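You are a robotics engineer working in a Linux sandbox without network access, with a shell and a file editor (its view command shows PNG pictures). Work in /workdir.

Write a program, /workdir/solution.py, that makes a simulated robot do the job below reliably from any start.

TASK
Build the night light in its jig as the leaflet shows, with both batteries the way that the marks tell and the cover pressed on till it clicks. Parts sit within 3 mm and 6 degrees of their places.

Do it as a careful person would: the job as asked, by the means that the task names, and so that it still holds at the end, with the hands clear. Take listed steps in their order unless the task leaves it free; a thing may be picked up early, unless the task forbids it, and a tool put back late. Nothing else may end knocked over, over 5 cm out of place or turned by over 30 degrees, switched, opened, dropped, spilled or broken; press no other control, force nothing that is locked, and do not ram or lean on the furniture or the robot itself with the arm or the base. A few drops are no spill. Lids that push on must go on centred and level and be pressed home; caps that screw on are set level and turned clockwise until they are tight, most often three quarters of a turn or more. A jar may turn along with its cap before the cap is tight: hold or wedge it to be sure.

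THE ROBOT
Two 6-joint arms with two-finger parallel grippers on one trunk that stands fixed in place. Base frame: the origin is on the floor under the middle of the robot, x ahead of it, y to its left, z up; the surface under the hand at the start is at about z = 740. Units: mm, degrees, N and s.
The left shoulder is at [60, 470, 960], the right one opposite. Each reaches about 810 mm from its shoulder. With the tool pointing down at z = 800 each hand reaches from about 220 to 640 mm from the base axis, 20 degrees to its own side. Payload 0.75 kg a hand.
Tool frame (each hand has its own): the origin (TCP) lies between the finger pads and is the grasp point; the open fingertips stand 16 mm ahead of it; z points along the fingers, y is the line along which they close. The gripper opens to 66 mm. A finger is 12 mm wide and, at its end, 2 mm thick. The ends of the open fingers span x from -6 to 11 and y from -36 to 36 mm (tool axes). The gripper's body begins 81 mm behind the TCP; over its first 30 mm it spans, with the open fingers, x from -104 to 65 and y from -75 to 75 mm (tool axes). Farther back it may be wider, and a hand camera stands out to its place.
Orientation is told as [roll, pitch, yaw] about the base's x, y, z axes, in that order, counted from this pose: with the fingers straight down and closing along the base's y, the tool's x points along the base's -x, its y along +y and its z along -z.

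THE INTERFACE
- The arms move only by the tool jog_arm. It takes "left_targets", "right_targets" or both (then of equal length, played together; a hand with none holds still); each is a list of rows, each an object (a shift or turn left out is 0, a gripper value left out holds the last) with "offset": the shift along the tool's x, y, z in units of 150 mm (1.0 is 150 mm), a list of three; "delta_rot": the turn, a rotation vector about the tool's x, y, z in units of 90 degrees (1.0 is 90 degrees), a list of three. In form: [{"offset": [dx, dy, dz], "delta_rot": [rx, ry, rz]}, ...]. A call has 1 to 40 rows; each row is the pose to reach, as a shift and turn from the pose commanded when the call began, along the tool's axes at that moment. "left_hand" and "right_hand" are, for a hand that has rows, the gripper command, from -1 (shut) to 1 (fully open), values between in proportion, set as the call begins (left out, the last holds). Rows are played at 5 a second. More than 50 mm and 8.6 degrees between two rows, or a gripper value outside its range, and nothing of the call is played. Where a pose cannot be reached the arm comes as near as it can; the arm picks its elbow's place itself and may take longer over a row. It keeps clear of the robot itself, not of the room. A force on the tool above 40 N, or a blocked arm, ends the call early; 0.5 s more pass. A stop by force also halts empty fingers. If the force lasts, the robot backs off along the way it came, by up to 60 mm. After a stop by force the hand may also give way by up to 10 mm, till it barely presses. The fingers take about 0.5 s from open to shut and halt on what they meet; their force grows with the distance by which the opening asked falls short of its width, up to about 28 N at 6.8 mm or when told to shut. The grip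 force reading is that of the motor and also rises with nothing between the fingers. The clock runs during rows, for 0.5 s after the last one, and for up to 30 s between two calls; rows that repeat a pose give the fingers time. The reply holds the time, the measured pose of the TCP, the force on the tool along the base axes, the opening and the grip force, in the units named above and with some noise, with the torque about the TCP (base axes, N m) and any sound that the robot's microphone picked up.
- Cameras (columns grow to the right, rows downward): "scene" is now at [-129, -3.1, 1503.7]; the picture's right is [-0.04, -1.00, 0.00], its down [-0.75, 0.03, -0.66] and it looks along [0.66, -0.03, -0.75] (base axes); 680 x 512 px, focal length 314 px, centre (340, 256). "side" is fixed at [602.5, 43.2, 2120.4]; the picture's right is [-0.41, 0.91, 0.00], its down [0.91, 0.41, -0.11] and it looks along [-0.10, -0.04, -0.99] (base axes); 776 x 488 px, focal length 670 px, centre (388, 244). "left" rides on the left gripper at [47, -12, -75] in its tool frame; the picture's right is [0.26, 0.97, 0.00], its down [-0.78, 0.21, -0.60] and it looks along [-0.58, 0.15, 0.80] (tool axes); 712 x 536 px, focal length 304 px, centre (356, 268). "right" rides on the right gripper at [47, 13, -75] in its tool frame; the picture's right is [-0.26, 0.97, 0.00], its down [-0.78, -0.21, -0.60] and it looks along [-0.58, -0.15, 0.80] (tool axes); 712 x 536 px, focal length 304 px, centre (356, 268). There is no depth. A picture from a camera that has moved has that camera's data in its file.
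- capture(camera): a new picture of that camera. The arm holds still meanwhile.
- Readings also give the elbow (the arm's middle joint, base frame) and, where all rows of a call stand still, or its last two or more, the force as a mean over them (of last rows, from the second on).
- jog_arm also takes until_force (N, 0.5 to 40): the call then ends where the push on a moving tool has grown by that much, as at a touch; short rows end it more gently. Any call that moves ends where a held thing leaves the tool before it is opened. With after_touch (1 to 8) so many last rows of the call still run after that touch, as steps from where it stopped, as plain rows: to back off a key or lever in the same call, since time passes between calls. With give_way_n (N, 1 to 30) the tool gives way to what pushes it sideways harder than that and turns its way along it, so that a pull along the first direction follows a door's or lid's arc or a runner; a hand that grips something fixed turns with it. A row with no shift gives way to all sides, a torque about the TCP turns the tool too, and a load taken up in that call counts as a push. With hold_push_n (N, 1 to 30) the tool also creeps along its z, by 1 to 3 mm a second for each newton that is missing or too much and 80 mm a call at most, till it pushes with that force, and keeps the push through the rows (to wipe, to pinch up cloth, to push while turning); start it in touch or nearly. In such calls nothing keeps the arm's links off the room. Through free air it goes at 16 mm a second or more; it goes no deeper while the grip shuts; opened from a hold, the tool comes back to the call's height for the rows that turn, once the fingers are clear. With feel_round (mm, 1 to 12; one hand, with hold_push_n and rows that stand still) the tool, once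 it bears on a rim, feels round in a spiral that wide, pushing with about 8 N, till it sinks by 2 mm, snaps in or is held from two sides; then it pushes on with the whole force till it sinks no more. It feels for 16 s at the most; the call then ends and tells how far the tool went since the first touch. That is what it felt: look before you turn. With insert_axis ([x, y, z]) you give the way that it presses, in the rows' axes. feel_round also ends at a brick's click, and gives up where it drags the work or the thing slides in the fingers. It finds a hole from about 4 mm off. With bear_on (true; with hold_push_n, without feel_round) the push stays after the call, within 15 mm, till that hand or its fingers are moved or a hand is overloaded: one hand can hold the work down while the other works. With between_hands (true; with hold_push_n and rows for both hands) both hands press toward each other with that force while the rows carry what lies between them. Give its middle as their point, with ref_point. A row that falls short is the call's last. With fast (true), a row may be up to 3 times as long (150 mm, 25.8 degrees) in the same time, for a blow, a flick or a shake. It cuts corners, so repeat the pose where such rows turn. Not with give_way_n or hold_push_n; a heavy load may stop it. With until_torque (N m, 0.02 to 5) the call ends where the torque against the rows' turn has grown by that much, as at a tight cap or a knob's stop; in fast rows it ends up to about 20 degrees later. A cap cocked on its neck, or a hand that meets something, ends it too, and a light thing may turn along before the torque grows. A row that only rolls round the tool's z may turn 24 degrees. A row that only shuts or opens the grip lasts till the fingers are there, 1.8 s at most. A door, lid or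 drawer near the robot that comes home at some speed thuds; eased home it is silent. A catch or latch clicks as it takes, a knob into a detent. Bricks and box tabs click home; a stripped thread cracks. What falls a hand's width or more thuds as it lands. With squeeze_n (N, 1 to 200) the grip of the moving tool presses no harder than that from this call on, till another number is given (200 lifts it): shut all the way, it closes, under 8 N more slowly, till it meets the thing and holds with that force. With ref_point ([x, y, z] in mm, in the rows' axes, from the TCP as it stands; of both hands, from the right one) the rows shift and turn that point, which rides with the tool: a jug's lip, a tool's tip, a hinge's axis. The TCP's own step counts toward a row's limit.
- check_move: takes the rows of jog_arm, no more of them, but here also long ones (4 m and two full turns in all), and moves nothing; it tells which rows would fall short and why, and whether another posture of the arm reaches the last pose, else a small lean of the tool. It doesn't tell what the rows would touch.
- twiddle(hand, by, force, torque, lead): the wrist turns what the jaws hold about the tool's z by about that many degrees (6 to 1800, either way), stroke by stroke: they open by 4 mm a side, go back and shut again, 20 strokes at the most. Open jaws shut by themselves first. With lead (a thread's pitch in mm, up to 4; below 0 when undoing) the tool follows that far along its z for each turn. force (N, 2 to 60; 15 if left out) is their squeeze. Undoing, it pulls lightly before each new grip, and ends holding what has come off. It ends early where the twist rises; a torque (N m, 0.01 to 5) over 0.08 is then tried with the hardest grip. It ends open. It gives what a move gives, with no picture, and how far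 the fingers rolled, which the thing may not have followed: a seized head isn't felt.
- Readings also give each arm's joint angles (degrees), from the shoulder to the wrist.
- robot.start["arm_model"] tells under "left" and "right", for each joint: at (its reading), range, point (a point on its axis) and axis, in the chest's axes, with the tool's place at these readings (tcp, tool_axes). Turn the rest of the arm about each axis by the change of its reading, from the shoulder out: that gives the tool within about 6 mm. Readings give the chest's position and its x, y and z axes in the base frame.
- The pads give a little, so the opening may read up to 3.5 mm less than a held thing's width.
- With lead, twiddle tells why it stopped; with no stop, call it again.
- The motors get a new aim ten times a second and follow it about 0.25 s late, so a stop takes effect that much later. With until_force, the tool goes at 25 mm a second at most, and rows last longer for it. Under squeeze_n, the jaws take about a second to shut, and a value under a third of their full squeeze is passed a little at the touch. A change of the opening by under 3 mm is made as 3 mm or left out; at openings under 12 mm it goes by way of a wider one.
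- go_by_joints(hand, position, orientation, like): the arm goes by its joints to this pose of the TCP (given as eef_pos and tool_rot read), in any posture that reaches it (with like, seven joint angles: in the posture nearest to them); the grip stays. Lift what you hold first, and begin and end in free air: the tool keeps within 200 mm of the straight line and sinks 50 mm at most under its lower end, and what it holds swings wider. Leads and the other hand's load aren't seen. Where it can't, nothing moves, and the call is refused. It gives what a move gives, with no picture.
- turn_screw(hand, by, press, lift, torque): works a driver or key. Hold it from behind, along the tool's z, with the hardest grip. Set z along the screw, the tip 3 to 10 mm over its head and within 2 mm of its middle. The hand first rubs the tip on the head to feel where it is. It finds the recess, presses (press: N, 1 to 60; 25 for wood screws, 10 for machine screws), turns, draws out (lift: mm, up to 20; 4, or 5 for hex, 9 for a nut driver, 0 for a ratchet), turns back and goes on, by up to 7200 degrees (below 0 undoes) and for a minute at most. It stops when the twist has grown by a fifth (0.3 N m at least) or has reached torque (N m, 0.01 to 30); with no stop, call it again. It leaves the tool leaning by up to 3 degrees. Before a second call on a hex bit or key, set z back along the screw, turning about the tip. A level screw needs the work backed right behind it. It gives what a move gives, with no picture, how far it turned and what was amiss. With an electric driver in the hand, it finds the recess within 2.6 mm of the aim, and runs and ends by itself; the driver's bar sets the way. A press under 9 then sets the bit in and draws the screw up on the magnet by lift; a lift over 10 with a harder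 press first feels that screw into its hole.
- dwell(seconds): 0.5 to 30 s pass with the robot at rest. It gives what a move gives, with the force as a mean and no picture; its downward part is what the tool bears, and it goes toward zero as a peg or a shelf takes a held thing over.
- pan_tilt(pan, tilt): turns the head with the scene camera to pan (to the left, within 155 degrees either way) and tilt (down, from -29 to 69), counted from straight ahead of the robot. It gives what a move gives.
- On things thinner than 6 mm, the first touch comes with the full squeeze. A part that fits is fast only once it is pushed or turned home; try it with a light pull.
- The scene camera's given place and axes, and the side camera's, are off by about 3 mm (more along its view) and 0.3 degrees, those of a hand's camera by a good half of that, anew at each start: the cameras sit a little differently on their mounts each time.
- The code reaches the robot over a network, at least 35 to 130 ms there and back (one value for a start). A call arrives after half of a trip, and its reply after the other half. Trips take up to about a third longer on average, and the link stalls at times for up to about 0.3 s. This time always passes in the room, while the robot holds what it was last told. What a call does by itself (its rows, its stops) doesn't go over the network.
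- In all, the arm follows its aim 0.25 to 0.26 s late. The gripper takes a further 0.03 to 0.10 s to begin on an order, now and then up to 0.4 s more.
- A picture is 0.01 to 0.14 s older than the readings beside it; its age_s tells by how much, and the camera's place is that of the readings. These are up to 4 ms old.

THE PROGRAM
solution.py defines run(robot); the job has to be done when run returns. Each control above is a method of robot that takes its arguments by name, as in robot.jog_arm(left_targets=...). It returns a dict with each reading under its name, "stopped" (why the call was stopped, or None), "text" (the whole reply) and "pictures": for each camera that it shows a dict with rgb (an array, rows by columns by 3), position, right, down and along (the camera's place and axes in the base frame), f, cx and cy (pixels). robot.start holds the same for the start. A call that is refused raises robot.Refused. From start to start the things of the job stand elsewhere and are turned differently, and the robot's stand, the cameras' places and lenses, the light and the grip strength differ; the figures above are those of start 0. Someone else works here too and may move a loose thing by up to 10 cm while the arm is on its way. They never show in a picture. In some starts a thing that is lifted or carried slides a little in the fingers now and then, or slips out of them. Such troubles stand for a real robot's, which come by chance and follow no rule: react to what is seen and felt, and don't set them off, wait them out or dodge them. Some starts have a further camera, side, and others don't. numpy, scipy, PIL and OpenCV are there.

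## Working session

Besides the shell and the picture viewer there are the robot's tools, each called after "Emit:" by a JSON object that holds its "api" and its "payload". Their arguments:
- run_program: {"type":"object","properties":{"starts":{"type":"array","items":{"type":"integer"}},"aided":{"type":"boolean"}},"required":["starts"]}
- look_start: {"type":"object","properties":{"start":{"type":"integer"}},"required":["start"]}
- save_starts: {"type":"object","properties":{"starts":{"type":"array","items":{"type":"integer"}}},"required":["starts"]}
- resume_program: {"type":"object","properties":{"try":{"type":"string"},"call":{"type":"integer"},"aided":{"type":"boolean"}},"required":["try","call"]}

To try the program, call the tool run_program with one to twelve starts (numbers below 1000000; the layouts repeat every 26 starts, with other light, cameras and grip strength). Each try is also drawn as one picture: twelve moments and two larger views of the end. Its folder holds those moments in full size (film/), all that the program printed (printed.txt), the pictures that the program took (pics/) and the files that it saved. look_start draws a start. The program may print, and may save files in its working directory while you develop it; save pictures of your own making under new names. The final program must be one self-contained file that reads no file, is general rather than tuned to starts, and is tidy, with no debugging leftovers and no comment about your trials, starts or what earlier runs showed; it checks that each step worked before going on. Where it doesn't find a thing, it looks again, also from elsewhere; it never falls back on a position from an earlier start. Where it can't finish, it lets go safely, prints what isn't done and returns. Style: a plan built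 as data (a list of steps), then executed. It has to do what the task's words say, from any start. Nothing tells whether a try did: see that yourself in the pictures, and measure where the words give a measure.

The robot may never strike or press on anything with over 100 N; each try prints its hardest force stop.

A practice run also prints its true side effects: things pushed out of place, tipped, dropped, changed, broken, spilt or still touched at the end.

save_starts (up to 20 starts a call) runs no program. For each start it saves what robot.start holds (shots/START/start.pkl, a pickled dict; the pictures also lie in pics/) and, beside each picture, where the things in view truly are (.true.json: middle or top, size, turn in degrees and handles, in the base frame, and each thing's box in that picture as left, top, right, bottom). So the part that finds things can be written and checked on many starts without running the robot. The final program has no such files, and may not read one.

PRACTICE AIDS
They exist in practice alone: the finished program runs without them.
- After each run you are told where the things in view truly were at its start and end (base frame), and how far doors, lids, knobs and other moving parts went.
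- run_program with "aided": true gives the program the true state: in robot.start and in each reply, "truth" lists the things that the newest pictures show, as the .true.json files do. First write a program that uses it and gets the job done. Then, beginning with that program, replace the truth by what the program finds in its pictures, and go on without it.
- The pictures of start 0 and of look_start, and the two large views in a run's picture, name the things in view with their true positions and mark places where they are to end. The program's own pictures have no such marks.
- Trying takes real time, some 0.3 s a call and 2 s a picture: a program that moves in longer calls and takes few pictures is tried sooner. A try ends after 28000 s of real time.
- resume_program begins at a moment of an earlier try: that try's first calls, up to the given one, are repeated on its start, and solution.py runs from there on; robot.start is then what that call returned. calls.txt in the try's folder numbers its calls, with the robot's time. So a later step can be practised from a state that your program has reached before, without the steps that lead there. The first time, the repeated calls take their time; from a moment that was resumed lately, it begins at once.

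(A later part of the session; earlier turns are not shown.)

```bash
cd /workdir && cmp solution.py old/solution_060.py && echo same && wc -l solution.py && diff -rq src old/src_060; ls runs | tail -15
```

```text
same
2115 solution.py
058_start2017
059_start153
060_start2026
060_start2027
060_start2028
060_start2029
060_start2030
060_start2031
060_start2032
060_start2033
060_start2034
060_start2035
060_start2036
060_start2037
061_start2026
```

```bash
cd /workdir && wc -l src/* && cat src/b_things.py
```

```text
   193 src/a_geom.py
   219 src/b_things.py
   198 src/c_vision.py
   227 src/d_arms.py
   101 src/e_belief.py
   280 src/f_eyes.py
   301 src/g_planner.py
    90 src/h_hands.py
   506 src/i_builder.py
  2115 total


# ---------------------------------------------------------------- the things of the job
# Each has x along its length, -y to its front and z up from its underside (a battery: from its axis).

TABLE_TOP = 740.0
WORK_AREA = (250, 900, -520, 560)


@dataclass
class Kind:
    solids: list            # what the cameras see
    hull: list              # what the arms keep clear of
    signs: tuple = ()       # for the search: (paint, whether it is there, points)
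    yaws: tuple = ()        # the turns that the search tries
    pitch: float = 8.0      # the search's grid
    blur: float = 0.0       # detail finer than this is averaged for the search
    level: float = 0.0      # its usual height over the table
    holds: tuple = ()       # where the fingertips may go: (x, y, z, turn about z, width, cost)
    margins: tuple = ()     # how much wider than that the fingers may open: (mm, cost)
    slants: tuple = ()      # how the hand may be rolled against it for a whole carry: (degrees, cost)
    picks: tuple = ()       # how the hand may be turned against it at a pick: (poses, costs)
    puts: tuple = ()        # how it may be turned against its seat at a put
    two_ended: bool = True  # whether it is the same when turned end for end
    echoes: tuple = ()      # shifts that lay most of its pattern on itself
    sight: tuple = (0.35, 1, -0.75)  # the way from the right in which the other hand watches it go into its seat
    entry: float = 0.0      # how far over its seat it first meets the guides
    caught: float = 0.0     # how far over its seat the guides surely have it
    astray: float = 3.5     # how far beside its seat they surely don't
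    berth: float = 3.0      # how far the fingers had best keep from its neighbours
    headroom: float = 0.0   # the rise that frees it from its seat, and the open fingers from it
    standoff: float = 0.0   # how far behind its seat it arrives, to be clear of its neighbour
    touches: tuple = ()     # like holds: where the fingertips may press it home or stand it upright
    pinches: tuple = ()     # like holds: where the open fingers may go round it to budge it, if its top is too narrow
    tilts: tuple = ()       # like picks: how the hand may be turned for a touch or a pinch
    forces: tuple = ()      # the forces to press it home with, through the grip and then with the fingertips


def grid(xs, ys, z):
    return np.array(list(product(xs, ys, [z])), float)


def around(length, width, z):
    """Points on the four sides of a rectangle."""
    shares = np.linspace(-0.4, 0.4, 4)
    return np.vstack([grid(shares * length, (-width / 2, width / 2), z),
                      grid((-length / 2, length / 2), shares * width, z)])


def either_way(angles):
    return [(0, 0.0)] + [(sign * angle, cost) for angle, cost in angles for sign in (-1, 1)]


def stances(rolls=(), ends=((0, 0.0),), pivot=0.0, edge=0.0):
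    """Turns end for end, and rolls about the length at the height pivot, each as (degrees, cost).

    They lift the part so that a point which lies edge to its side does not sink.
    """
    poses, costs = [], []
    for (end, end_cost), (roll, roll_cost) in product(ends, either_way(rolls)):
        poses.append(placed(0, 0, pivot + edge * np.sin(np.radians(abs(roll))), end) @ swing(0, roll) @ frame(-pivot * Z))
        costs.append(end_cost + roll_cost)
    return np.array(poses), np.array(costs)


def jig_kind():
    rim = [box(0, side * 36.73, 209.5, 16.25, 0, 12, "wood") for side in (-1, 1)]
    rim += [box(side * 95.13, 0, 19.25, 57.2, 0, 12, "wood") for side in (-1, 1)]
    chassis = [box(0, 0, 157, 43, 4, 18, "black")]
    chassis += [prism(circle(x, 0, radius), 2, 18, top, "black")
                for x in (-68, 68) for radius, top in ((5, 33), (1.9, 41.5))]
    chassis += [box(x, 0, 5.5, 13, 18, 29, "unknown", False) for x in (-57.8, 0, 57.8)]
    chassis += [box(x, y, 6, 3, 18, 25, "black", False) for x in (-48, -10, 10, 48) for y in (-8.8, 8.8)]
    signs = (("black", True, grid(np.linspace(-72, 72, 8), (-19, 19), 15)),
             ("wood", True, around(190, 74, 12)), ("wood", False, around(236, 116, 6)))
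    return Kind(rim + [box(0, 0, 171, 57.2, 4, 12, "black")] + chassis,
                [box(0, 0, 210, 90, 0, 12, "wood")] + chassis, signs, FACING_ROBOT, 5)


def tray_kind():
    board = [box(0, 0, 199.5, 229.4, 0, 8, "wood")]
    fittings = [box(x, 0, 8, 40, 8, 16, "wood", False) for x in (-40, 40)]
    fittings += [box(x, y, 6, 4, 8, 13, "wood", False) for x in (-63, -26, 26, 63) for y in (-84, -65)]
    signs = (("wood", True, around(180, 210, 8)), ("wood", False, around(222, 254, 4)))
    return Kind(board + fittings, board + fittings, signs, FACING_ROBOT, 6)


def rack_kind():
    board = [box(0, 0, 140, 179.5, 0, 17.7, "wood")]
    front, side = range(-50, 51, 25), range(-70, 71, 35)
    signs = (("wood", True, np.vstack([grid((-64, 64), side, 18), grid(front, (-90,), 5), grid(front, (-90,), 11)])),
             ("wood", False, np.vstack([grid((-85, 85), side, 6), grid(front, (-92, -96), 0)])),
             ("black", False, grid((-40, 0, 40), (-40, 0, 40), 18)))
    return Kind(board, board, signs, FACING_ROBOT, 6)


def leaflet_kind():
    def on_sheet(points):
        return np.array([(u, 0.446 * v, 0.895 * v) for u, v in points])
    stand = [prism([(-4, 0), (130, 270), (140, 270), (196, 0)], 0, -213, 213, "unknown", False)]
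    ink = [(-170, 234), (-135, 222), (-100, 210), (-20, 222), (25, 208), (135, 210), (-150, 148), (-115, 138),
           (0, 120), (0, 152), (135, 120), (135, 148), (-133, 32), (-133, 62), (-15, 44), (18, 30), (3, 75),
           (85, 48), (135, 48), (185, 48)]
    blank = [(u, v) for u in (-186, -82, -50, 52, 88, 184) for v in (118, 150)]
    blank += [(u, v) for u in (-180, -90, -50, 52) for v in (30, 60)] + [(u, 290) for u in (20, 100, 180)]
    return Kind(stand, stand, (("paper", False, on_sheet(ink)), ("paper", True, on_sheet(blank))), FACING_ROBOT)


def battery_kind():
    solids = [prism(circle(0, 0, 7, 24), 0, -25, 9, "cell"), prism(circle(0, 0, 7, 24), 0, 9, 24, "white"),
              prism(circle(0, 0, 6.4), 0, -25.02, -24.98, "unknown", False)]
    signs = (("moss", True, grid(np.linspace(-21, 5, 7), (-2, 2), 3)),
             ("moss", False, np.vstack([grid((-18, -8, 2), (-13, 13), 0), grid((-33, 17), (-3, 3), 0)])))
    holds = [(x, 0, z, 0, 14, (x / 9) ** 2 + cost) for x in range(-16, 17, 4) for z, cost in ((-4.8, 0), (-3, 1.5))]
    holds += [(0, y, z, 90, 50, 3 + abs(y) / 4 + cost) for y in (-3, 0, 3) for z, cost in ((-4.8, 0), (-3, 0.5))]
    pinches = [(x, 0, -3, yaw, 30 + 0.44 * abs(yaw), abs(yaw) / 10) for x in (-16, 16) for yaw in range(-50, 51, 25)]
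    pinches += [(0, 0, -3, yaw, 66, 3) for yaw in (75, 90, 105)]
    rolls = ((6, 0.3), (12, 1.0), (18, 3), (25, 8), (33, 14))
    return Kind(solids, [prism(circle(0, 0, 7.1, 16), 0, -25, 25, "cell")], signs, tuple(range(0, 360, 10)), 2.5,
                level=7, holds=holds, margins=((11, 0), (6, 1.5)), picks=stances(rolls, edge=2),
                puts=stances(rolls, edge=7), two_ended=False, entry=11, caught=8, headroom=30,
                touches=[(x, 0, 6.5, 0, 5, (x / 6) ** 2) for x in (-8, -4, 0, 4, 8)], pinches=pinches,
                tilts=stances(rolls, edge=2), forces=((6, 11), (8, 14, 22, 30)))


def bar_kind():
    body = [box(0, 0, 152, 36, 0, 7, "metal")]
    face = [mark(0, 0, 112.5, 32.2, 7, "white")]
    face += [mark((i - 3.5) * 13.72 - 0.4, j * 10.88, 8.1, 5.4, 7.03, "led") for i in range(8) for j in (-1, 0, 1)]
    face += [prism(circle(x, 0, 2.8), 2, 6.98, 7.02, "unknown") for x in (-68, 68)]
    signs = (("glow", True, grid(np.linspace(-46, 46, 7), (-7, 7), 7)), ("steel", True, grid((-66, 66), (-9, 0, 9), 7)),
             ("glow", False, around(134, 50, 7)))
    holds = [(x, 0, z, 0, 36, (x / 32) ** 2 + cost) for x in range(-56, 57, 8) for z, cost in ((-2, 0), (1.5, 0.5), (3.7, 20))]
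    return Kind(body + face, body, signs, tuple(range(-180, 0, 6)), 4, blur=3.5, level=14, holds=holds,
                margins=((11, 0), (6, 1)), slants=((3, 1), (6, 5), (10, 12)), picks=stances(),
                puts=stances(((2, 2), (4, 9)), ((0, 0), (180, 3)), edge=18), echoes=(13.72 * X, 10.88 * Y),
                entry=9, caught=4, headroom=28, tilts=stances())


def cover_kind():
    body = [box(0, 0, 170, 56, 0, 42.4, "brown")]
    slots = [mark(0, y, 91.7, 4, 42.4, "slot") for y in (-12, 0, 12)]
    signs = (("walnut", True, np.vstack([grid(np.linspace(-78, 78, 5), (-21, 21), z) for z in (4, 39)])),
             ("walnut", False, np.vstack([around(236, 130, 22), around(210, 104, 22)])))
    holds = [(x, 0, z, 0, 56, (x / 36) ** 2 + cost) for x in range(-72, 73, 12) for z, cost in ((20, 0), (27, 0.7), (34, 3))]
    touches = [(x, 0, 42.4, yaw, 12 / np.cos(np.radians(yaw)) - 1, (x / 15) ** 2 + cost)
               for x in range(-30, 31, 10) for yaw, cost in either_way(((22, 0.5), (45, 1.5)))]
    return Kind(body + slots, body, signs, tuple(range(0, 180, 6)), 6, level=3, holds=holds, margins=((10, 0),),
                slants=((4, 1.5), (8, 6), (13, 12), (18, 20), (23, 32)), picks=stances(),
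                puts=stances(((2, 2), (4, 9)), ((0, 0), (180, 0)), edge=28), echoes=(12 * Y,),
                entry=4.2, caught=3.2, headroom=48, touches=touches, tilts=stances(),
                forces=((10, 17, 24, 30), (16, 24, 30, 30)))


def upturned(kind, solids, slopes, **changes):
    """A part that has fallen on its face. Where the arm allows, it is put down on one end so that it tips right way up."""
    half, _, height = kind.hull[0].corners.max(0)
    puts = [(placed(0, 0, 0, end) @ frame(-half * X) @ swing(1, -slope) @ frame((half, 0, height)) @ swing(0, 180), slope / 5)
            for end, slope in product((0, 180), slopes)] + [(swing(2, end), 60) for end in (0, 180)]
    return replace(kind, solids=solids, echoes=(), puts=tuple(map(np.array, zip(*puts))), **changes)


def upturned_bar_kind():
    solids = [box(0, 0, 152, 36, 0, 7, "unknown", False), mark(0, 0, 152, 36, 7.02, "sheen")]
    solids += [prism(circle(x, 0, 2.3), 2, 7, 7.08, "unknown") for x in (-68, 68)]
    signs = (("zinc", True, grid(np.linspace(-66, 66, 9), (-9, 0, 9), 7)), ("zinc", False, around(184, 64, 4)))
    return upturned(bar_kind(), solids, (50, 60, 70), signs=signs, blur=0, level=0)


def upturned_cover_kind():
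    cover = cover_kind()
    return upturned(cover, cover.hull + [mark(0, 0, 158, 44, 42.4, "hollow")], (44, 52, 60))


def toppled_cover_kind():
    """The cover on its side. Where the arm allows, it is put down on a long edge so that it tips onto a face."""
    body = [box(0, 0, 170, 42.4, 0, 56, "brown")]
    holds = [(x, 0, 45, 0, 42.4, (x / 36) ** 2) for x in range(-72, 73, 12)]
    puts = stances(((58, -50), (66, -55)), ((0, 60), (180, 60)), edge=21.2)
    return replace(cover_kind(), solids=body, hull=body, holds=holds, margins=((16, 0), (10, 1)), echoes=(), puts=puts)


def pane_kind(top_edge, paint):
    """A pane from its upper outline, counted from the shoulders over its tab."""
    top_edge = np.array(top_edge, float) + [0, TAB_DEPTH]
    solids = [prism(np.vstack([[[60, TAB_DEPTH], [-60, TAB_DEPTH]], top_edge]), 1, -1.5, 1.5, paint),
              prism([(-45, 0), (45, 0), (45, TAB_DEPTH), (-45, TAB_DEPTH)], 1, -1.5, 1.5, paint)]
    holds = [(x, 0, np.interp(x, *top_edge.T) - depth, 0, 3, (x / 30) ** 2 + (40 - depth) / 25)
             for x in range(-50, 51, 10) for depth in (16, 24, 32, 40) if np.interp(x, *top_edge.T) - depth > 22]
    crest = top_edge[:, 1].max() - 14
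    return Kind(solids, solids, holds=holds, margins=((42, 0), (30, 1), (17, 3)), picks=stances(((2, 0.5), (4, 2), (6, 8)), pivot=6),
                puts=stances(((2, 2), (4, 8))), two_ended=False, sight=(1, 1, -0.8),
                entry=TAB_DEPTH, caught=7, astray=6, berth=9, headroom=50, standoff=10,
                touches=[(x, 0, crest, 0, 34, (x / 10) ** 2) for x in (-12, -6, 0, 6, 12)],
                tilts=stances(((4, 0.5), (8, 2), (12, 5)), pivot=crest))


FACING_ROBOT = tuple(range(-126, -53, 3))
TAB_DEPTH = 12.0
BAYS = (-29, 29)
MARK_REACH, MARK_SIDE = 17.8, 14.7
BATTERIES = ("first battery", "second battery")
PANES = ("meadow pane", "mountain pane", "sun pane")
FIXTURES = ("jig", "tray", "rack")
FALLEN = {"light bar": ("upturned light bar",), "cover": ("upturned cover", "toppled cover")}
RACK_SLOTS = [placed(0, y, 17.7 - TAB_DEPTH) for y in (-65, 0, 65)]
ROOM = [box(600, 0, 1200, 1800, TABLE_TOP - 30, TABLE_TOP, "table", False),
        box(0, 0, 380, 1100, 0, 835, "unknown", False)]


def make_kinds():
    arc = np.radians(np.linspace(180, 0, 25))
    return {"jig": jig_kind(), "tray": tray_kind(), "rack": rack_kind(), "leaflet": leaflet_kind(),
            "light bar": bar_kind(), "upturned light bar": upturned_bar_kind(),
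            "cover": cover_kind(), "upturned cover": upturned_cover_kind(), "toppled cover": toppled_cover_kind(),
            **dict.fromkeys(BATTERIES, battery_kind()),
            "meadow pane": pane_kind([(x, 48.1 - 16.3 * (x / 60) ** 2) for x in range(-60, 61, 12)], "green"),
            "mountain pane": pane_kind([(-60, 42.5), (-14, 81.2), (0, 86.1), (14, 81.2), (60, 42.5)], "blue"),
            "sun pane": pane_kind(np.c_[60 * np.cos(arc), 64.2 + 60 * np.sin(arc)], "yellow")}
```

```bash
cd /workdir && cat src/f_eyes.py
```

```text
# ---------------------------------------------------------------- looking

FIXED = spread(9, 9, 0.7, 0.15, 0.15, 3)
IN_SLOT = spread(1, 0.6, 0.4, 3, 0.4, 0.6)
LET_GO = spread(1.5, 1, 1.5, 1.5, 2, 1)
NUDGED = spread(0.1, 0.1, 0.1, 0.2, 0.2, 0.1)
BENT = spread(3, 3, 3, 1, 1, 1)
PADS, TAPER = frame((3, 0, 10)), 0.09
PINCHED = spread(1, 0.4, 1, 1, 2, 0.7)
SLID = spread(5, 0.8, 5, 2, 8, 1.5)
GREEN = -8 * X
END_FOR_END = placed(*2 * GREEN, 180)
FEW = 12


def loose_doubt(name):
    return spread(8, 8, 5, 0.1 if name in BATTERIES else 4, 10 if name in BATTERIES else 4, 9)


def pad_doubt(hold, doubt):
    """Carries a doubt about a held part from the finger pads to the part's own frame."""
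    lever = adjoint(inv(hold) @ PADS)
    return lever @ doubt @ lever.T


class Eyes:
    """Takes pictures and keeps the belief in step with them."""

    def __init__(self, arms, belief, kinds):
        self.arms, self.belief, self.kinds = arms, belief, kinds
        self.whites, self.mounts, self.votes, self.slots, self.spare_leads = {}, {}, {}, {}, {}
        self.fixed, self.view = set(FIXTURES), None

    def known(self):
        return [name for name in self.kinds if name in self.belief.local]

    def in_hand(self, name):
        return self.belief.parent[name] in ("left hand", "right hand")

    def update(self):
        for side in SIDES:
            self.belief.follow(side, self.arms[side].joints)

    def capture(self, side):
        view = View(self.arms.picture(side), self.whites.get(side))
        self.whites[side], arm = view.white, self.arms[side]
        if side not in self.mounts:
            self.mounts[side] = inv(tool_at(side, arm.joints)) @ view.pose
            self.belief.put(f"{side} camera", self.mounts[side], MOUNT_ERROR, f"{side} hand")
        arm.joints = sharpen(side, arm.joints, view.pose @ inv(self.mounts[side]))
        self.update()
        return view

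    def scene(self, camera, side=None, without=()):
        """All that is known, as shapes and poses in the frame of a camera at that pose."""
        shapes = [(ROOM, np.eye(4))]
        shapes += [(self.kinds[name].solids, self.belief.pose(name)) for name in self.known() if name not in without]
        for owner in SIDES:
            if f"{owner} hand" not in without:
                fingers = finger_solids(round(2 * self.arms[owner].gap) / 2)
                shapes.append((fingers + GRIPPER_BODY * (owner != side), self.belief.pose(f"{owner} hand")))
        return [(solids, inv(camera) @ pose) for solids, pose in shapes]

    def fit(self, view, side, name):
        """The best match near where the belief has a thing, from several beginnings where that is vague."""
        camera, kind = f"{side} camera", self.kinds.get(name)
        solids = kind.solids if kind else finger_solids(round(2 * self.arms[side].gap) / 2)
        guess, doubt = self.belief.relative(camera, name), self.belief.relative_doubt(camera, name) + MODEL_ERROR
        match = partial(Fit, view, solids, guess, doubt, self.scene(self.belief.pose(camera), side, (name,)))
        fits, best = [match(guess, 1)], partial(max, key=attrgetter("merit"))
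        if fits[0].expected < FEW:
            return fits[0]
        if fits[0].share < 0.8:
            scale = np.repeat([1, np.radians(solids[0].radius)], 3)
            sizes, ways = np.linalg.eigh(doubt * np.outer(scale, scale))
            fits += [match(guess @ from_twist(sign * np.sqrt(size) * way / scale), 0.6)
                     for size, way in zip(sizes[3:], ways.T[3:]) if size > 2.5 ** 2 for sign in (-1.3, 1.3)]
        for echo in kind.echoes if kind else ():
            if unit(echo) @ doubt[:3, :3] @ unit(echo) > 1.5 ** 2:
                pose = best(fits).pose
                fits += [match(pose @ frame(sign * echo), 0.3) for sign in (-1, 1)]
        return best(fits)

    def suspect(self, side, name):
        """Which frame may have moved, and how much, when a thing is not quite where it should be."""
        if name in ("tray", "rack"):
            return name, FIXED
        if name in self.fixed or name not in self.kinds:
            return f"{side} hand", BENT
        return name, pad_doubt(self.belief.local[name], SLID) if self.in_hand(name) else loose_doubt(name)

    def is_mirage(self, name, pose):
        """Whether a part can't be at this pose: it would be sunk in the table, or it is only the other battery, in its bay."""
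        if name in BATTERIES and any(np.linalg.norm(apply(pose, GREEN) - apply(self.belief.pose(other), GREEN)) < 12
                                     for other in self.fixed.intersection(BATTERIES) - {name}):
            return True
        return pose[2, 3] + self.kinds[name].hull[0].corners[:, 2].min() < TABLE_TOP - 10

    def track(self, view, side, name):
        """Refines a thing's pose. True if it was seen, False if it is missing, None if it is out of sight."""
        camera = f"{side} camera"
        if np.linalg.norm(self.belief.relative(camera, name)[:3, 3]) > 420:
            return None
        movable = name in self.kinds and name not in self.fixed
        if movable:
            self.belief.loosen(name, pad_doubt(self.belief.local[name], NUDGED) if self.in_hand(name) else NUDGED)
        fit = self.fit(view, side, name)
        edge_on = name in PANES and abs(unit(self.belief.relative(name, camera)[:3, 3] - 40 * Z)[1]) < 0.3
        if fit.expected < FEW or edge_on and (fit.share < 0.8 or fit.surprise > 3):
            return None
        if fit.share < (0.92 if movable and self.kinds[name].echoes else 0.7) or fit.surprise > 3.5:
            doubt = self.belief.doubt.copy()
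            self.belief.loosen(*self.suspect(side, name))
            second = self.fit(view, side, name)
            gain = min(0.15 * fit.count, 0.4 * (fit.expected - fit.count)) + 4 if fit.surprise <= 3.5 else -fit.count / 4
            if second.share > 0.62 and second.count > fit.count + gain:
                fit = second
            else:
                self.belief.doubt = doubt
        if fit.share < 0.55 or fit.surprise > 5 or movable and self.is_mirage(name, self.belief.pose(camera) @ fit.pose):
            return False
        self.belief.learn(camera, name, fit)
        if movable and self.belief.parent[name] is None:
            self.ground(name)
        return True

    def floor(self, name, pose):
        """The heights that a part's origin would have on each bit of the ground under and round it."""
        corners = self.kinds[name].hull[0].corners
        (length, width, _), bottom = corners.max(0) + 5, corners[:, 2].min()
        eye = pose[:3, 3] + 3000 * Z
        rays = unit(apply(pose, grid(np.linspace(-length, length, 45), np.linspace(-width, width, 7), bottom)) - eye)
        others = [(self.kinds[other].hull, self.belief.pose(other)) for other in self.known()
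                  if other != name and not self.in_hand(other)]
        return eye[2] + cast(others + [(ROOM, np.eye(4))], eye, rays)[0] * rays[:, 2] - bottom

    def ground(self, name):
        """Takes in that a loose thing lies flat on the lowest ground, unless something higher may prop it up."""
        pose = self.belief.pose(name)
        heights = self.floor(name, pose)
        flat = placed(*pose[:2, 3], heights.min(), heading(pose))
        if pose[2, 3] < flat[2, 3] + (6 if np.ptp(heights) < 1.5 else 1.5) and apart(pose, flat)[1] < 6:
            self.belief.tell(None, name, flat, (99, 99, 0.4, 0.4, 0.4, 99))

    def settle(self, name, place, camera):
        """Slides a place that was found in a picture along the line of sight, to the heights where the part may rest."""
        sight = place[:3, 3] - camera[:3, 3]
        low, high = np.clip(np.percentile(self.floor(name, place), (30, 94)) - place[2, 3], -16, 30)
        usual = np.clip(0, low, high)
        return [frame(sight * rise / sight[2]) @ place for rise in ((usual, high) if high > usual + 4 else (usual,))]

    def sample(self, view, side, name, points):
        """Tones at points of a thing; not a number where they are out of the picture or hidden by something else."""
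        camera = self.belief.pose(f"{side} camera")
        seen = apply(inv(camera) @ self.belief.pose(name), points)
        depth = cast(self.scene(camera, side, (name,)), np.zeros(3), unit(seen))[0]
        visible = view.inside(view.project(seen)) & (depth > np.linalg.norm(seen, axis=1) - 12)
        return np.where(visible[:, None], tone(view.colours(view.project(seen))), np.nan)

    def whiter_end(self, view, side, name):
        """Above zero if a battery's white cap is at the end where the belief has it, below if at the other."""
        eye = self.belief.relative(name, f"{side} camera")[:3, 3]
        across = unit(np.cross(X, eye))
        facing = [7 * (np.sin(angle) * across + np.cos(angle) * np.cross(across, X)) for angle in np.linspace(-0.6, 0.6, 5)]
        merits = []
        for places in ((12, 15, 18, 21), (-28, -31, -34, -37)):
            cap, flanks = (self.sample(view, side, name, np.vstack([grid(places, (0,), 0) + shift for shift in shifts]))
                           for shifts in (facing, (-10 * across, 10 * across)))
            cap, flanks = cap[~np.isnan(cap[:, 0])], flanks[~np.isnan(flanks[:, 0])]
            if len(cap) < 6 or len(flanks) < 2:
                return 0.0
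            light, *hues = np.median(cap, 0)
            merits.append(light - flanks[:, 0].mean() - 5 * max(np.linalg.norm(hues) - 0.02, 0))
        return merits[0] - merits[1]

    def check_ends(self, view, side, name):
        """Swaps the ends of a battery in the belief if most pictures speak for that; its green part stays in place."""
        votes = self.votes.get(name, 0) + np.clip(self.whiter_end(view, side, name), -0.4, 0.4)
        self.votes[name] = min(abs(votes), 0.8)
        if votes < 0:
            self.belief.put(name, self.belief.local[name] @ END_FOR_END, spread(2, 2, 2, 0.1, 3, 3), self.belief.parent[name])
            self.track(view, side, name)

    def redness(self, side, x):
        """How red the chassis is, in the last picture, where a mark at x would be."""
        spots = np.vstack([grid(x + np.arange(-4, 4.1), y + np.arange(-4, 4.1), 18) for y in (-MARK_SIDE, MARK_SIDE)])
        reds = np.sort(np.nan_to_num(self.sample(self.view, side, "jig", spots)[:, 1]))
        return reds[-12:].mean()

    def look(self, side, *names):
        """Takes a picture and tracks the fixtures and these things; tells what track does for the last one."""
        self.view, seen = self.capture(side), {}
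        for name in dict.fromkeys(FIXTURES + names):
            seen[name] = self.track(self.view, side, name) if name in self.belief.local else None
            if name in BATTERIES and seen[name] and self.belief.pose(name)[2, 3] < TABLE_TOP + 18 and not self.in_hand(name):
                self.check_ends(self.view, side, name)
        return seen[names[-1]] if names else None

    def forget(self, name):
        self.belief.forget(name)
        self.votes.pop(name, None)

    def take_hold(self, side, name):
        """Takes in that the fingers have shut on a part: they centre it, and turn a thin one square to them."""
        hold = self.belief.relative(f"{side} hand", name)
        across = hold[:3, np.argmax(np.abs(hold[1, :3]))]
        slant = np.degrees(np.cross(across, Y) * np.sign(across[1]))
        if self.arms[side].gap < 20:
            hold, slant = PADS @ frame(axes=turn(slant)) @ inv(PADS) @ hold, 0
        points = np.vstack([grid((-2, 3, 8), np.arange(-45, 45, 0.1), z) for z in range(-16, 17, 2)])
        _, ys, zs = points[self.kinds[name].hull[0].clearance(apply(inv(hold), points)) < 0].T
        if len(ys):
            hold = frame(-Y * (np.max(ys + TAPER * zs) + np.min(ys - TAPER * zs)) / 2) @ hold
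        self.belief.put(name, hold, pad_doubt(hold, PINCHED * (1 + np.linalg.norm(slant) / 3)), f"{side} hand")

    def let_go(self, name, parent):
        """Takes in that a part now rests on the parent. A battery is round, so its z is taken to point up."""
        self.belief.hang(name, parent, LET_GO)
        if name in BATTERIES:
            roll = np.degrees(np.arctan2(*self.belief.pose(name)[2, 1:3]))
            self.belief.local[name] = self.belief.local[name] @ swing(0, -roll)
            self.votes[name] = min(self.votes.get(name, 0), 0.15)

    def hidden(self, view, camera, side, name):
        """The pixels that show the robot or another thing which could be taken for this one."""
        width, height = view.size
        pixels = np.stack(np.meshgrid(np.arange(2, width, 4), np.arange(2, height, 4)), -1).astype(float)
        scene = self.scene(camera, side, (name,) if name in FIXTURES else (name, "tray", "jig"))[1:]
        depth, paint = np.reshape(cast(scene, np.zeros(3), view.rays(pixels).reshape(-1, 3)), (2, *pixels.shape[:2]))
        green = cv2.dilate(np.isin(paint, (PAINT["cell"], PAINT["green"])).astype(np.uint8), np.ones((3, 3), np.uint8))
        return cv2.resize(green | np.isfinite(depth), (width, height), interpolation=cv2.INTER_NEAREST) > 0

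    def leads(self, view, camera, side, name):
        """The places where a picture may show a thing, the likeliest first."""
        places = hunt(view, camera, self.kinds[name], self.hidden(view, camera, side, name))
        return [lead for place in places for lead in self.settle(name, place, camera)] if self.kinds[name].holds else places

    def survey(self, names):
        """Finds things roughly with the head camera, and notes their less likely places too."""
        view = View(self.arms.picture("scene"))
        self.update()
        for name in names:
            self.spare_leads[name] = self.leads(view, view.pose, None, name)
            if self.spare_leads[name]:
                self.belief.put(name, self.spare_leads[name].pop(0), FIXED if name in FIXTURES else loose_doubt(name))
                if name == "rack":
                    self.sort_panes(view)

    def sort_panes(self, view):
        """Tells by their colours which pane stands in which slot of the rack."""
        slots = [self.belief.pose("rack") @ slot for slot in RACK_SLOTS]

        def misfit(name, slot):
            pane = self.kinds[name].solids[0]
            points = grid((-30, -15, 15, 30), (0,), 0) + (0.72 * pane.corners[:, 2].max() - 6) * Z
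            tones = tone(view.colours(view.project(apply(inv(view.pose) @ slot, points))))
            return np.minimum(mismatch(tones, pane.paint), 20).sum()

        order = min(permutations(PANES), key=lambda names: sum(map(misfit, names, slots)))
        self.slots = dict(zip(order, RACK_SLOTS))
        for name, slot in self.slots.items():
            self.belief.put(name, slot, IN_SLOT, "rack")

    def search(self, side, name):
        """Looks for a loose thing all over the last picture of a hand's camera; tells whether it is there."""
        camera, found = self.belief.pose(f"{side} camera"), []
        self.forget(name)
        places = self.leads(self.view, camera, side, name)
        for place in places + [place @ END_FOR_END for place in places if name in BATTERIES]:
            self.belief.put(name, place, loose_doubt(name))
            fit = self.fit(self.view, side, name)
            size = self.kinds[name].solids[0].radius * self.view.f / np.linalg.norm(fit.pose[:3, 3])
            if fit.share > 0.62 and fit.count > max(FEW, size / 2) and not self.is_mirage(name, camera @ fit.pose):
                found.append((fit.merit, camera @ fit.pose))
        self.forget(name)
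        if found:
            self.belief.put(name, max(found, key=itemgetter(0))[1], loose_doubt(name) / 4)
        return bool(found)
```

```bash
cd /workdir && sed -n 1,260p src/i_builder.py
```

```text
# ---------------------------------------------------------------- the job

SEATS = {**{name: ("jig", placed(bay, 0, 25)) for name, bay in zip(BATTERIES, BAYS)},
         "light bar": ("jig", placed(0, 0, 33)), "cover": ("jig", placed(0, 0, 13.8)),
         **{name: ("cover", placed(0, y, 42.4 - TAB_DEPTH)) for name, y in zip(PANES, (-12, 0, 12))}}
IN_SEAT = spread(0.5, 0.5, 0.3, 0.3, 0.2, 0.3)
LOOSE_PARTS = ("cover", "light bar") + BATTERIES
HEAD_POSES = ((0, 49), (18, 42), (-18, 42))
JIG_VIEWS = (((0.5, -0.6, -1), 260), ((0.7, -0.2, -0.9), 200), ((0.2, -0.5, -1), 170))
SCAN_SPOTS = ((400, 120), (400, 340), (640, 340), (640, 120))
FEELERS = [(0, 0)] * 3 + [(0, 0.6), (0, -0.6), (0.8, 0), (-0.8, 0), (0, 1.1), (0, -1.1), (0, 0)]
ROUNDS = 24


class Builder:
    """The actions of the plan. Each does what is next for its aim, and returns True once it has checked that."""

    def __init__(self, robot):
        self.arms = Arms(robot)
        self.kinds, self.belief = make_kinds(), Belief(self.arms)
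        self.eyes = Eyes(self.arms, self.belief, self.kinds)
        self.planner = Planner(self.eyes)
        self.hands = Hands(self.planner)
        self.seats, self.reds = dict(SEATS), np.zeros(len(BAYS))
        self.carry, self.last_side, self.clicked = None, "left", set()
        self.touches, self.nudges = Counter(), Counter()

    def carry_out(self, action, *details):
        """Repeats an action till it has worked; gives what went wrong last if it never does."""
        reason = "it would not stay in place"
        for _ in range(ROUNDS):
            try:
                self.steady()
                if action(self, *details):
                    return None
            except Trouble as trouble:
                reason = str(trouble)
                self.planner.shun(self.last_side)
        return reason

    def steady(self):
        """Takes up the arms again after a stop, and notices a part that has left the fingers."""
        for side in SIDES:
            if self.arms[side].aim is None:
                self.arms.relax(side)
        self.eyes.update()
        if self.carry and not self.gripped(self.carry):
            name = self.carry.name
            self.release(None)
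            self.belief.loosen(name, loose_doubt(name))

    # -------------------------------- getting ready

    def make_way(self):
        for side in sorted(SIDES, key=lambda side: -SIDES[side] * self.belief.pose(side)[1, 3]):
            self.arms.go(side, PARKED)
        return all(np.abs(self.arms[side].joints - PARKED).max() < 8 for side in SIDES)

    def survey(self, names):
        """Looks for things with the head camera, from several sides if need be."""
        for pan, tilt in HEAD_POSES:
            if missing := [name for name in names if name not in self.belief.local]:
                self.arms.call("pan_tilt", pan=pan, tilt=tilt)
                self.eyes.survey(missing)

    def take_stock(self):
        self.survey(FIXTURES + ("leaflet",) + LOOSE_PARTS)
        if any(name not in self.belief.local for name in FIXTURES):
            raise Trouble("the jig, the tray or the rack is not in sight")
        found = [name for name in BATTERIES if name in self.belief.local]
        for name, pose in zip(found, sorted(map(self.belief.pose, found), key=lambda pose: -pose[1, 3])):
            self.belief.put(name, pose, loose_doubt(name))
        return True

    def study_jig(self, side):
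        """Learns an arm's errors from pictures of its own fingers and of the jig, and reads the marks in the bays."""
        for gap in (44, 66):
            self.hands.grip(side, gap)
            self.eyes.track(self.eyes.capture(side), side, f"{side} hand")
        sightings = 0
        for towards, distance in JIG_VIEWS:
            if sightings < 2 or np.abs(self.reds).min() < 0.15:
                self.hands.watch(side, apply(self.belief.pose("jig"), 18 * Z), towards * np.array([1, SIDES[side], 1]), distance)
                if self.eyes.look(side, "jig"):
                    sightings += 1
                    self.reds += [self.eyes.redness(side, bay + MARK_REACH) - self.eyes.redness(side, bay - MARK_REACH)
                                  for bay in BAYS]
        self.hands.park(side)
        if sightings < 2 or np.abs(self.reds).min() < 0.15:
            raise Trouble("the jig and its marks could not be made out")
        for name, red in zip(BATTERIES, self.reds):
            self.seats[name] = "jig", SEATS[name][1] @ swing(2, 0 if red > 0 else 180)
        return True

    # -------------------------------- finding a part

    def look_down(self, point, distance, lean=0.3):
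        """Takes the camera of a near hand over a point; gives that hand."""
        side = self.last_side if abs(point[1]) < 60 else "left" if point[1] > 0 else "right"
        outward = unit((point - SHOULDER * [1, SIDES[side], 1]) * [1, 1, 0])
        self.hands.watch(side, point, lean * outward - Z, distance)
        return side

    def inspect(self, name):
        """Looks at a part from close by, and checks that its loose neighbours still lie where they did."""
        if name not in self.belief.local:
            return False
        if name in PANES:
            side = self.look_down(apply(self.belief.pose(name), 45 * Z), 190, 0.9)
            return self.eyes.look(side, "cover", name)
        side = self.look_down(self.belief.pose(name)[:3, 3], 180)
        seen = self.eyes.look(side, name)
        for other in LOOSE_PARTS:
            if other != name and other in self.belief.local and self.belief.parent[other] is None:
                pose = self.belief.pose(other)
                if self.eyes.track(self.eyes.view, side, other) is False and not self.eyes.search(side, other):
                    self.belief.put(other, pose, loose_doubt(other))
        return seen or self.eyes.search(side, name) and self.eyes.look(side, name)

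    def guesses(self, name):
        """Puts a missing part at one likely place after another: a pane in its slots, others where the cameras find them."""
        if name in PANES:
            for base, place in (("rack", self.eyes.slots[name]), self.seats[name]):
                self.belief.put(name, place, IN_SLOT, base)
                yield
            return
        self.eyes.forget(name)
        self.survey((name,))
        yield
        for place in self.eyes.spare_leads[name]:
            self.belief.put(name, place, loose_doubt(name))
            yield
        for sign, (x, y) in product(SIDES.values(), SCAN_SPOTS):
            side = self.look_down(np.array([x, sign * y, TABLE_TOP]), 300)
            self.eyes.look(side)
            self.eyes.search(side, name)
            yield

    def tell_ends(self, name):
        """Has each hand in turn look at a battery, till it is plain which end is the white one."""
        axis, _, _, point = self.belief.pose(name)[:3].T
        for side in sorted(SIDES, key=lambda side: SIDES[side] * point[1]):
            if self.eyes.votes.get(name, 0) < 0.1:
                self.hands.watch(side, point, axis * np.sign(axis @ (point - SHOULDER * [1, SIDES[side], 1])) - 1.5 * Z, 200)
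                self.eyes.look(side, name)

    def is_caught(self, name, goal):
        over, beside = self.misfit(name, goal)
        return over < self.kinds[name].caught and beside < self.kinds[name].astray

    def on_seat(self, name):
        return self.is_caught(name, self.target(*self.seats[name]))

    def locate(self, name):
        """Tells whether a part can be found. If it was set on its seat and isn't seen there at once, a closer look decides."""
        base = self.belief.parent[name] if name in self.belief.local else None
        if base and base == self.seats[name][0]:
            if self.look_both(base, name) and self.on_seat(name):
                return True
            self.belief.put(name, self.seats[name][1], loose_doubt(name) / 2, base)
        if self.inspect(name):
            return True
        self.withdraw()
        return any(self.inspect(name) for _ in self.guesses(name))

    def look_both(self, base, name):
        """Tracks a part and what it is set on, first with the watching hand; tells whether either camera saw it."""
        return any([self.eyes.look(side, base, name) for side in (OTHER[self.last_side], self.last_side)])

    def target(self, base, place):
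        return self.belief.pose(base) @ place

    def misfit(self, name, goal):
        """How far the worse end of a part lies over a pose, and how far beside it."""
        ends = np.outer((-1, 1), self.kinds[name].hull[-1].corners[:, 0].max() * X)
        here, there = apply(self.belief.pose(name), ends), apply(goal, ends)
        offsets = min([here - there, here - there[::-1]][:1 + self.kinds[name].two_ended], key=np.linalg.norm)
        return offsets[:, 2].max(), np.linalg.norm(offsets[:, :2], axis=1).max()

    # -------------------------------- handling a part

    def gripped(self, carry):
        widest = carry.width / (1 - carry.grip[2, 1] ** 2) + 2.5
        return carry.width - min(5, 0.7 * carry.width) < self.arms[carry.side].gap < widest

    def line_up(self, side, node, goal, rises, look):
        """Comes down toward a goal in stages, and looks before each."""
        for rise in rises:
            look()
            self.hands.come(side, node, raised(goal(), rise))
            self.hands.trim(side, node, goal(), 0.7)

    def reach(self, side, name, grip, gap, rises):
        """Brings the fingers down to a pose on a part that lies still, and gives how far over it they stay.

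        A pane shows only its edge from there, so its slot is watched.
        """
        hand, planned = f"{side} hand", self.belief.pose(name)

        def goal():
            return self.belief.pose(name) @ grip

        def look():
            if name in PANES:
                self.eyes.look(side, self.belief.parent[name])
            elif self.eyes.look(side, name) is False or max(apart(planned, self.belief.pose(name))) > 8:
                self.hands.rise(side, 25)
                raise Trouble(f"the {name} is not where it was")

        self.last_side = side
        self.hands.grip(side, gap)
        self.hands.travel(side, self.hands.posture_for(side, hand, raised(goal(), self.kinds[name].headroom)))
        self.line_up(side, hand, goal, rises, look)
        self.hands.come(side, hand, raised(goal(), 0.5), rises[-1] - 1)
        self.hands.sink(side, hand, goal())
        return self.hands.height(hand, goal())

    def pick(self, carry):
        name, side, headroom = carry.name, carry.side, self.kinds[carry.name].headroom
        arrived = self.reach(side, name, carry.stance @ carry.grip, carry.opening, (headroom - 9, headroom - 9, 6)) < 3.2
        if arrived:
            self.hands.grip(side, 0)
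        if not (arrived and self.gripped(carry)):
            self.hands.grip(side, carry.opening)
            self.hands.rise(side, headroom)
            self.belief.loosen(name, loose_doubt(name))
            raise Trouble(f"the fingers missed the {name}")
        self.carry, self.touches[name] = carry, 0
        self.eyes.take_hold(side, name)
        if name in PANES:
            self.ease(carry)
        self.lift(carry)

    def ease(self, carry):
        """Moves a pane that was tilted for the pick a third of the way back, so that it does not wedge in its slot."""
        back = (carry.source @ (carry.grip - carry.stance @ carry.grip))[:3, 3] / 3
        self.hands.slide(carry.side, carry.side, frame(back) @ self.hands.wished(carry.side, carry.side))

    def lift(self, carry):
        """Draws the part in the hand straight up. If it binds, the arm eases and tries again; if it sticks, it is let go."""
        top = raised(self.belief.pose(carry.name), self.kinds[carry.name].headroom)
        for _ in range(2):
            try:
                return self.hands.rise(carry.side, -self.hands.height(carry.name, top))
            except Trouble:
                self.steady()
                if not self.carry:
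                    raise
        self.release(None)
        raise Trouble(f"the {carry.name} sticks")

    def release(self, parent):
        """Opens the fingers and draws them off, backward if one is under the part; that is then taken to rest on the parent."""
        name, side = self.carry.name, self.carry.side
        self.hands.grip(side, release_gap(max(self.carry.width, self.arms[side].gap)))
        self.eyes.let_go(name, parent)
        self.carry = None
        if abs(self.belief.pose(side)[2, 1]) > 0.7:
```

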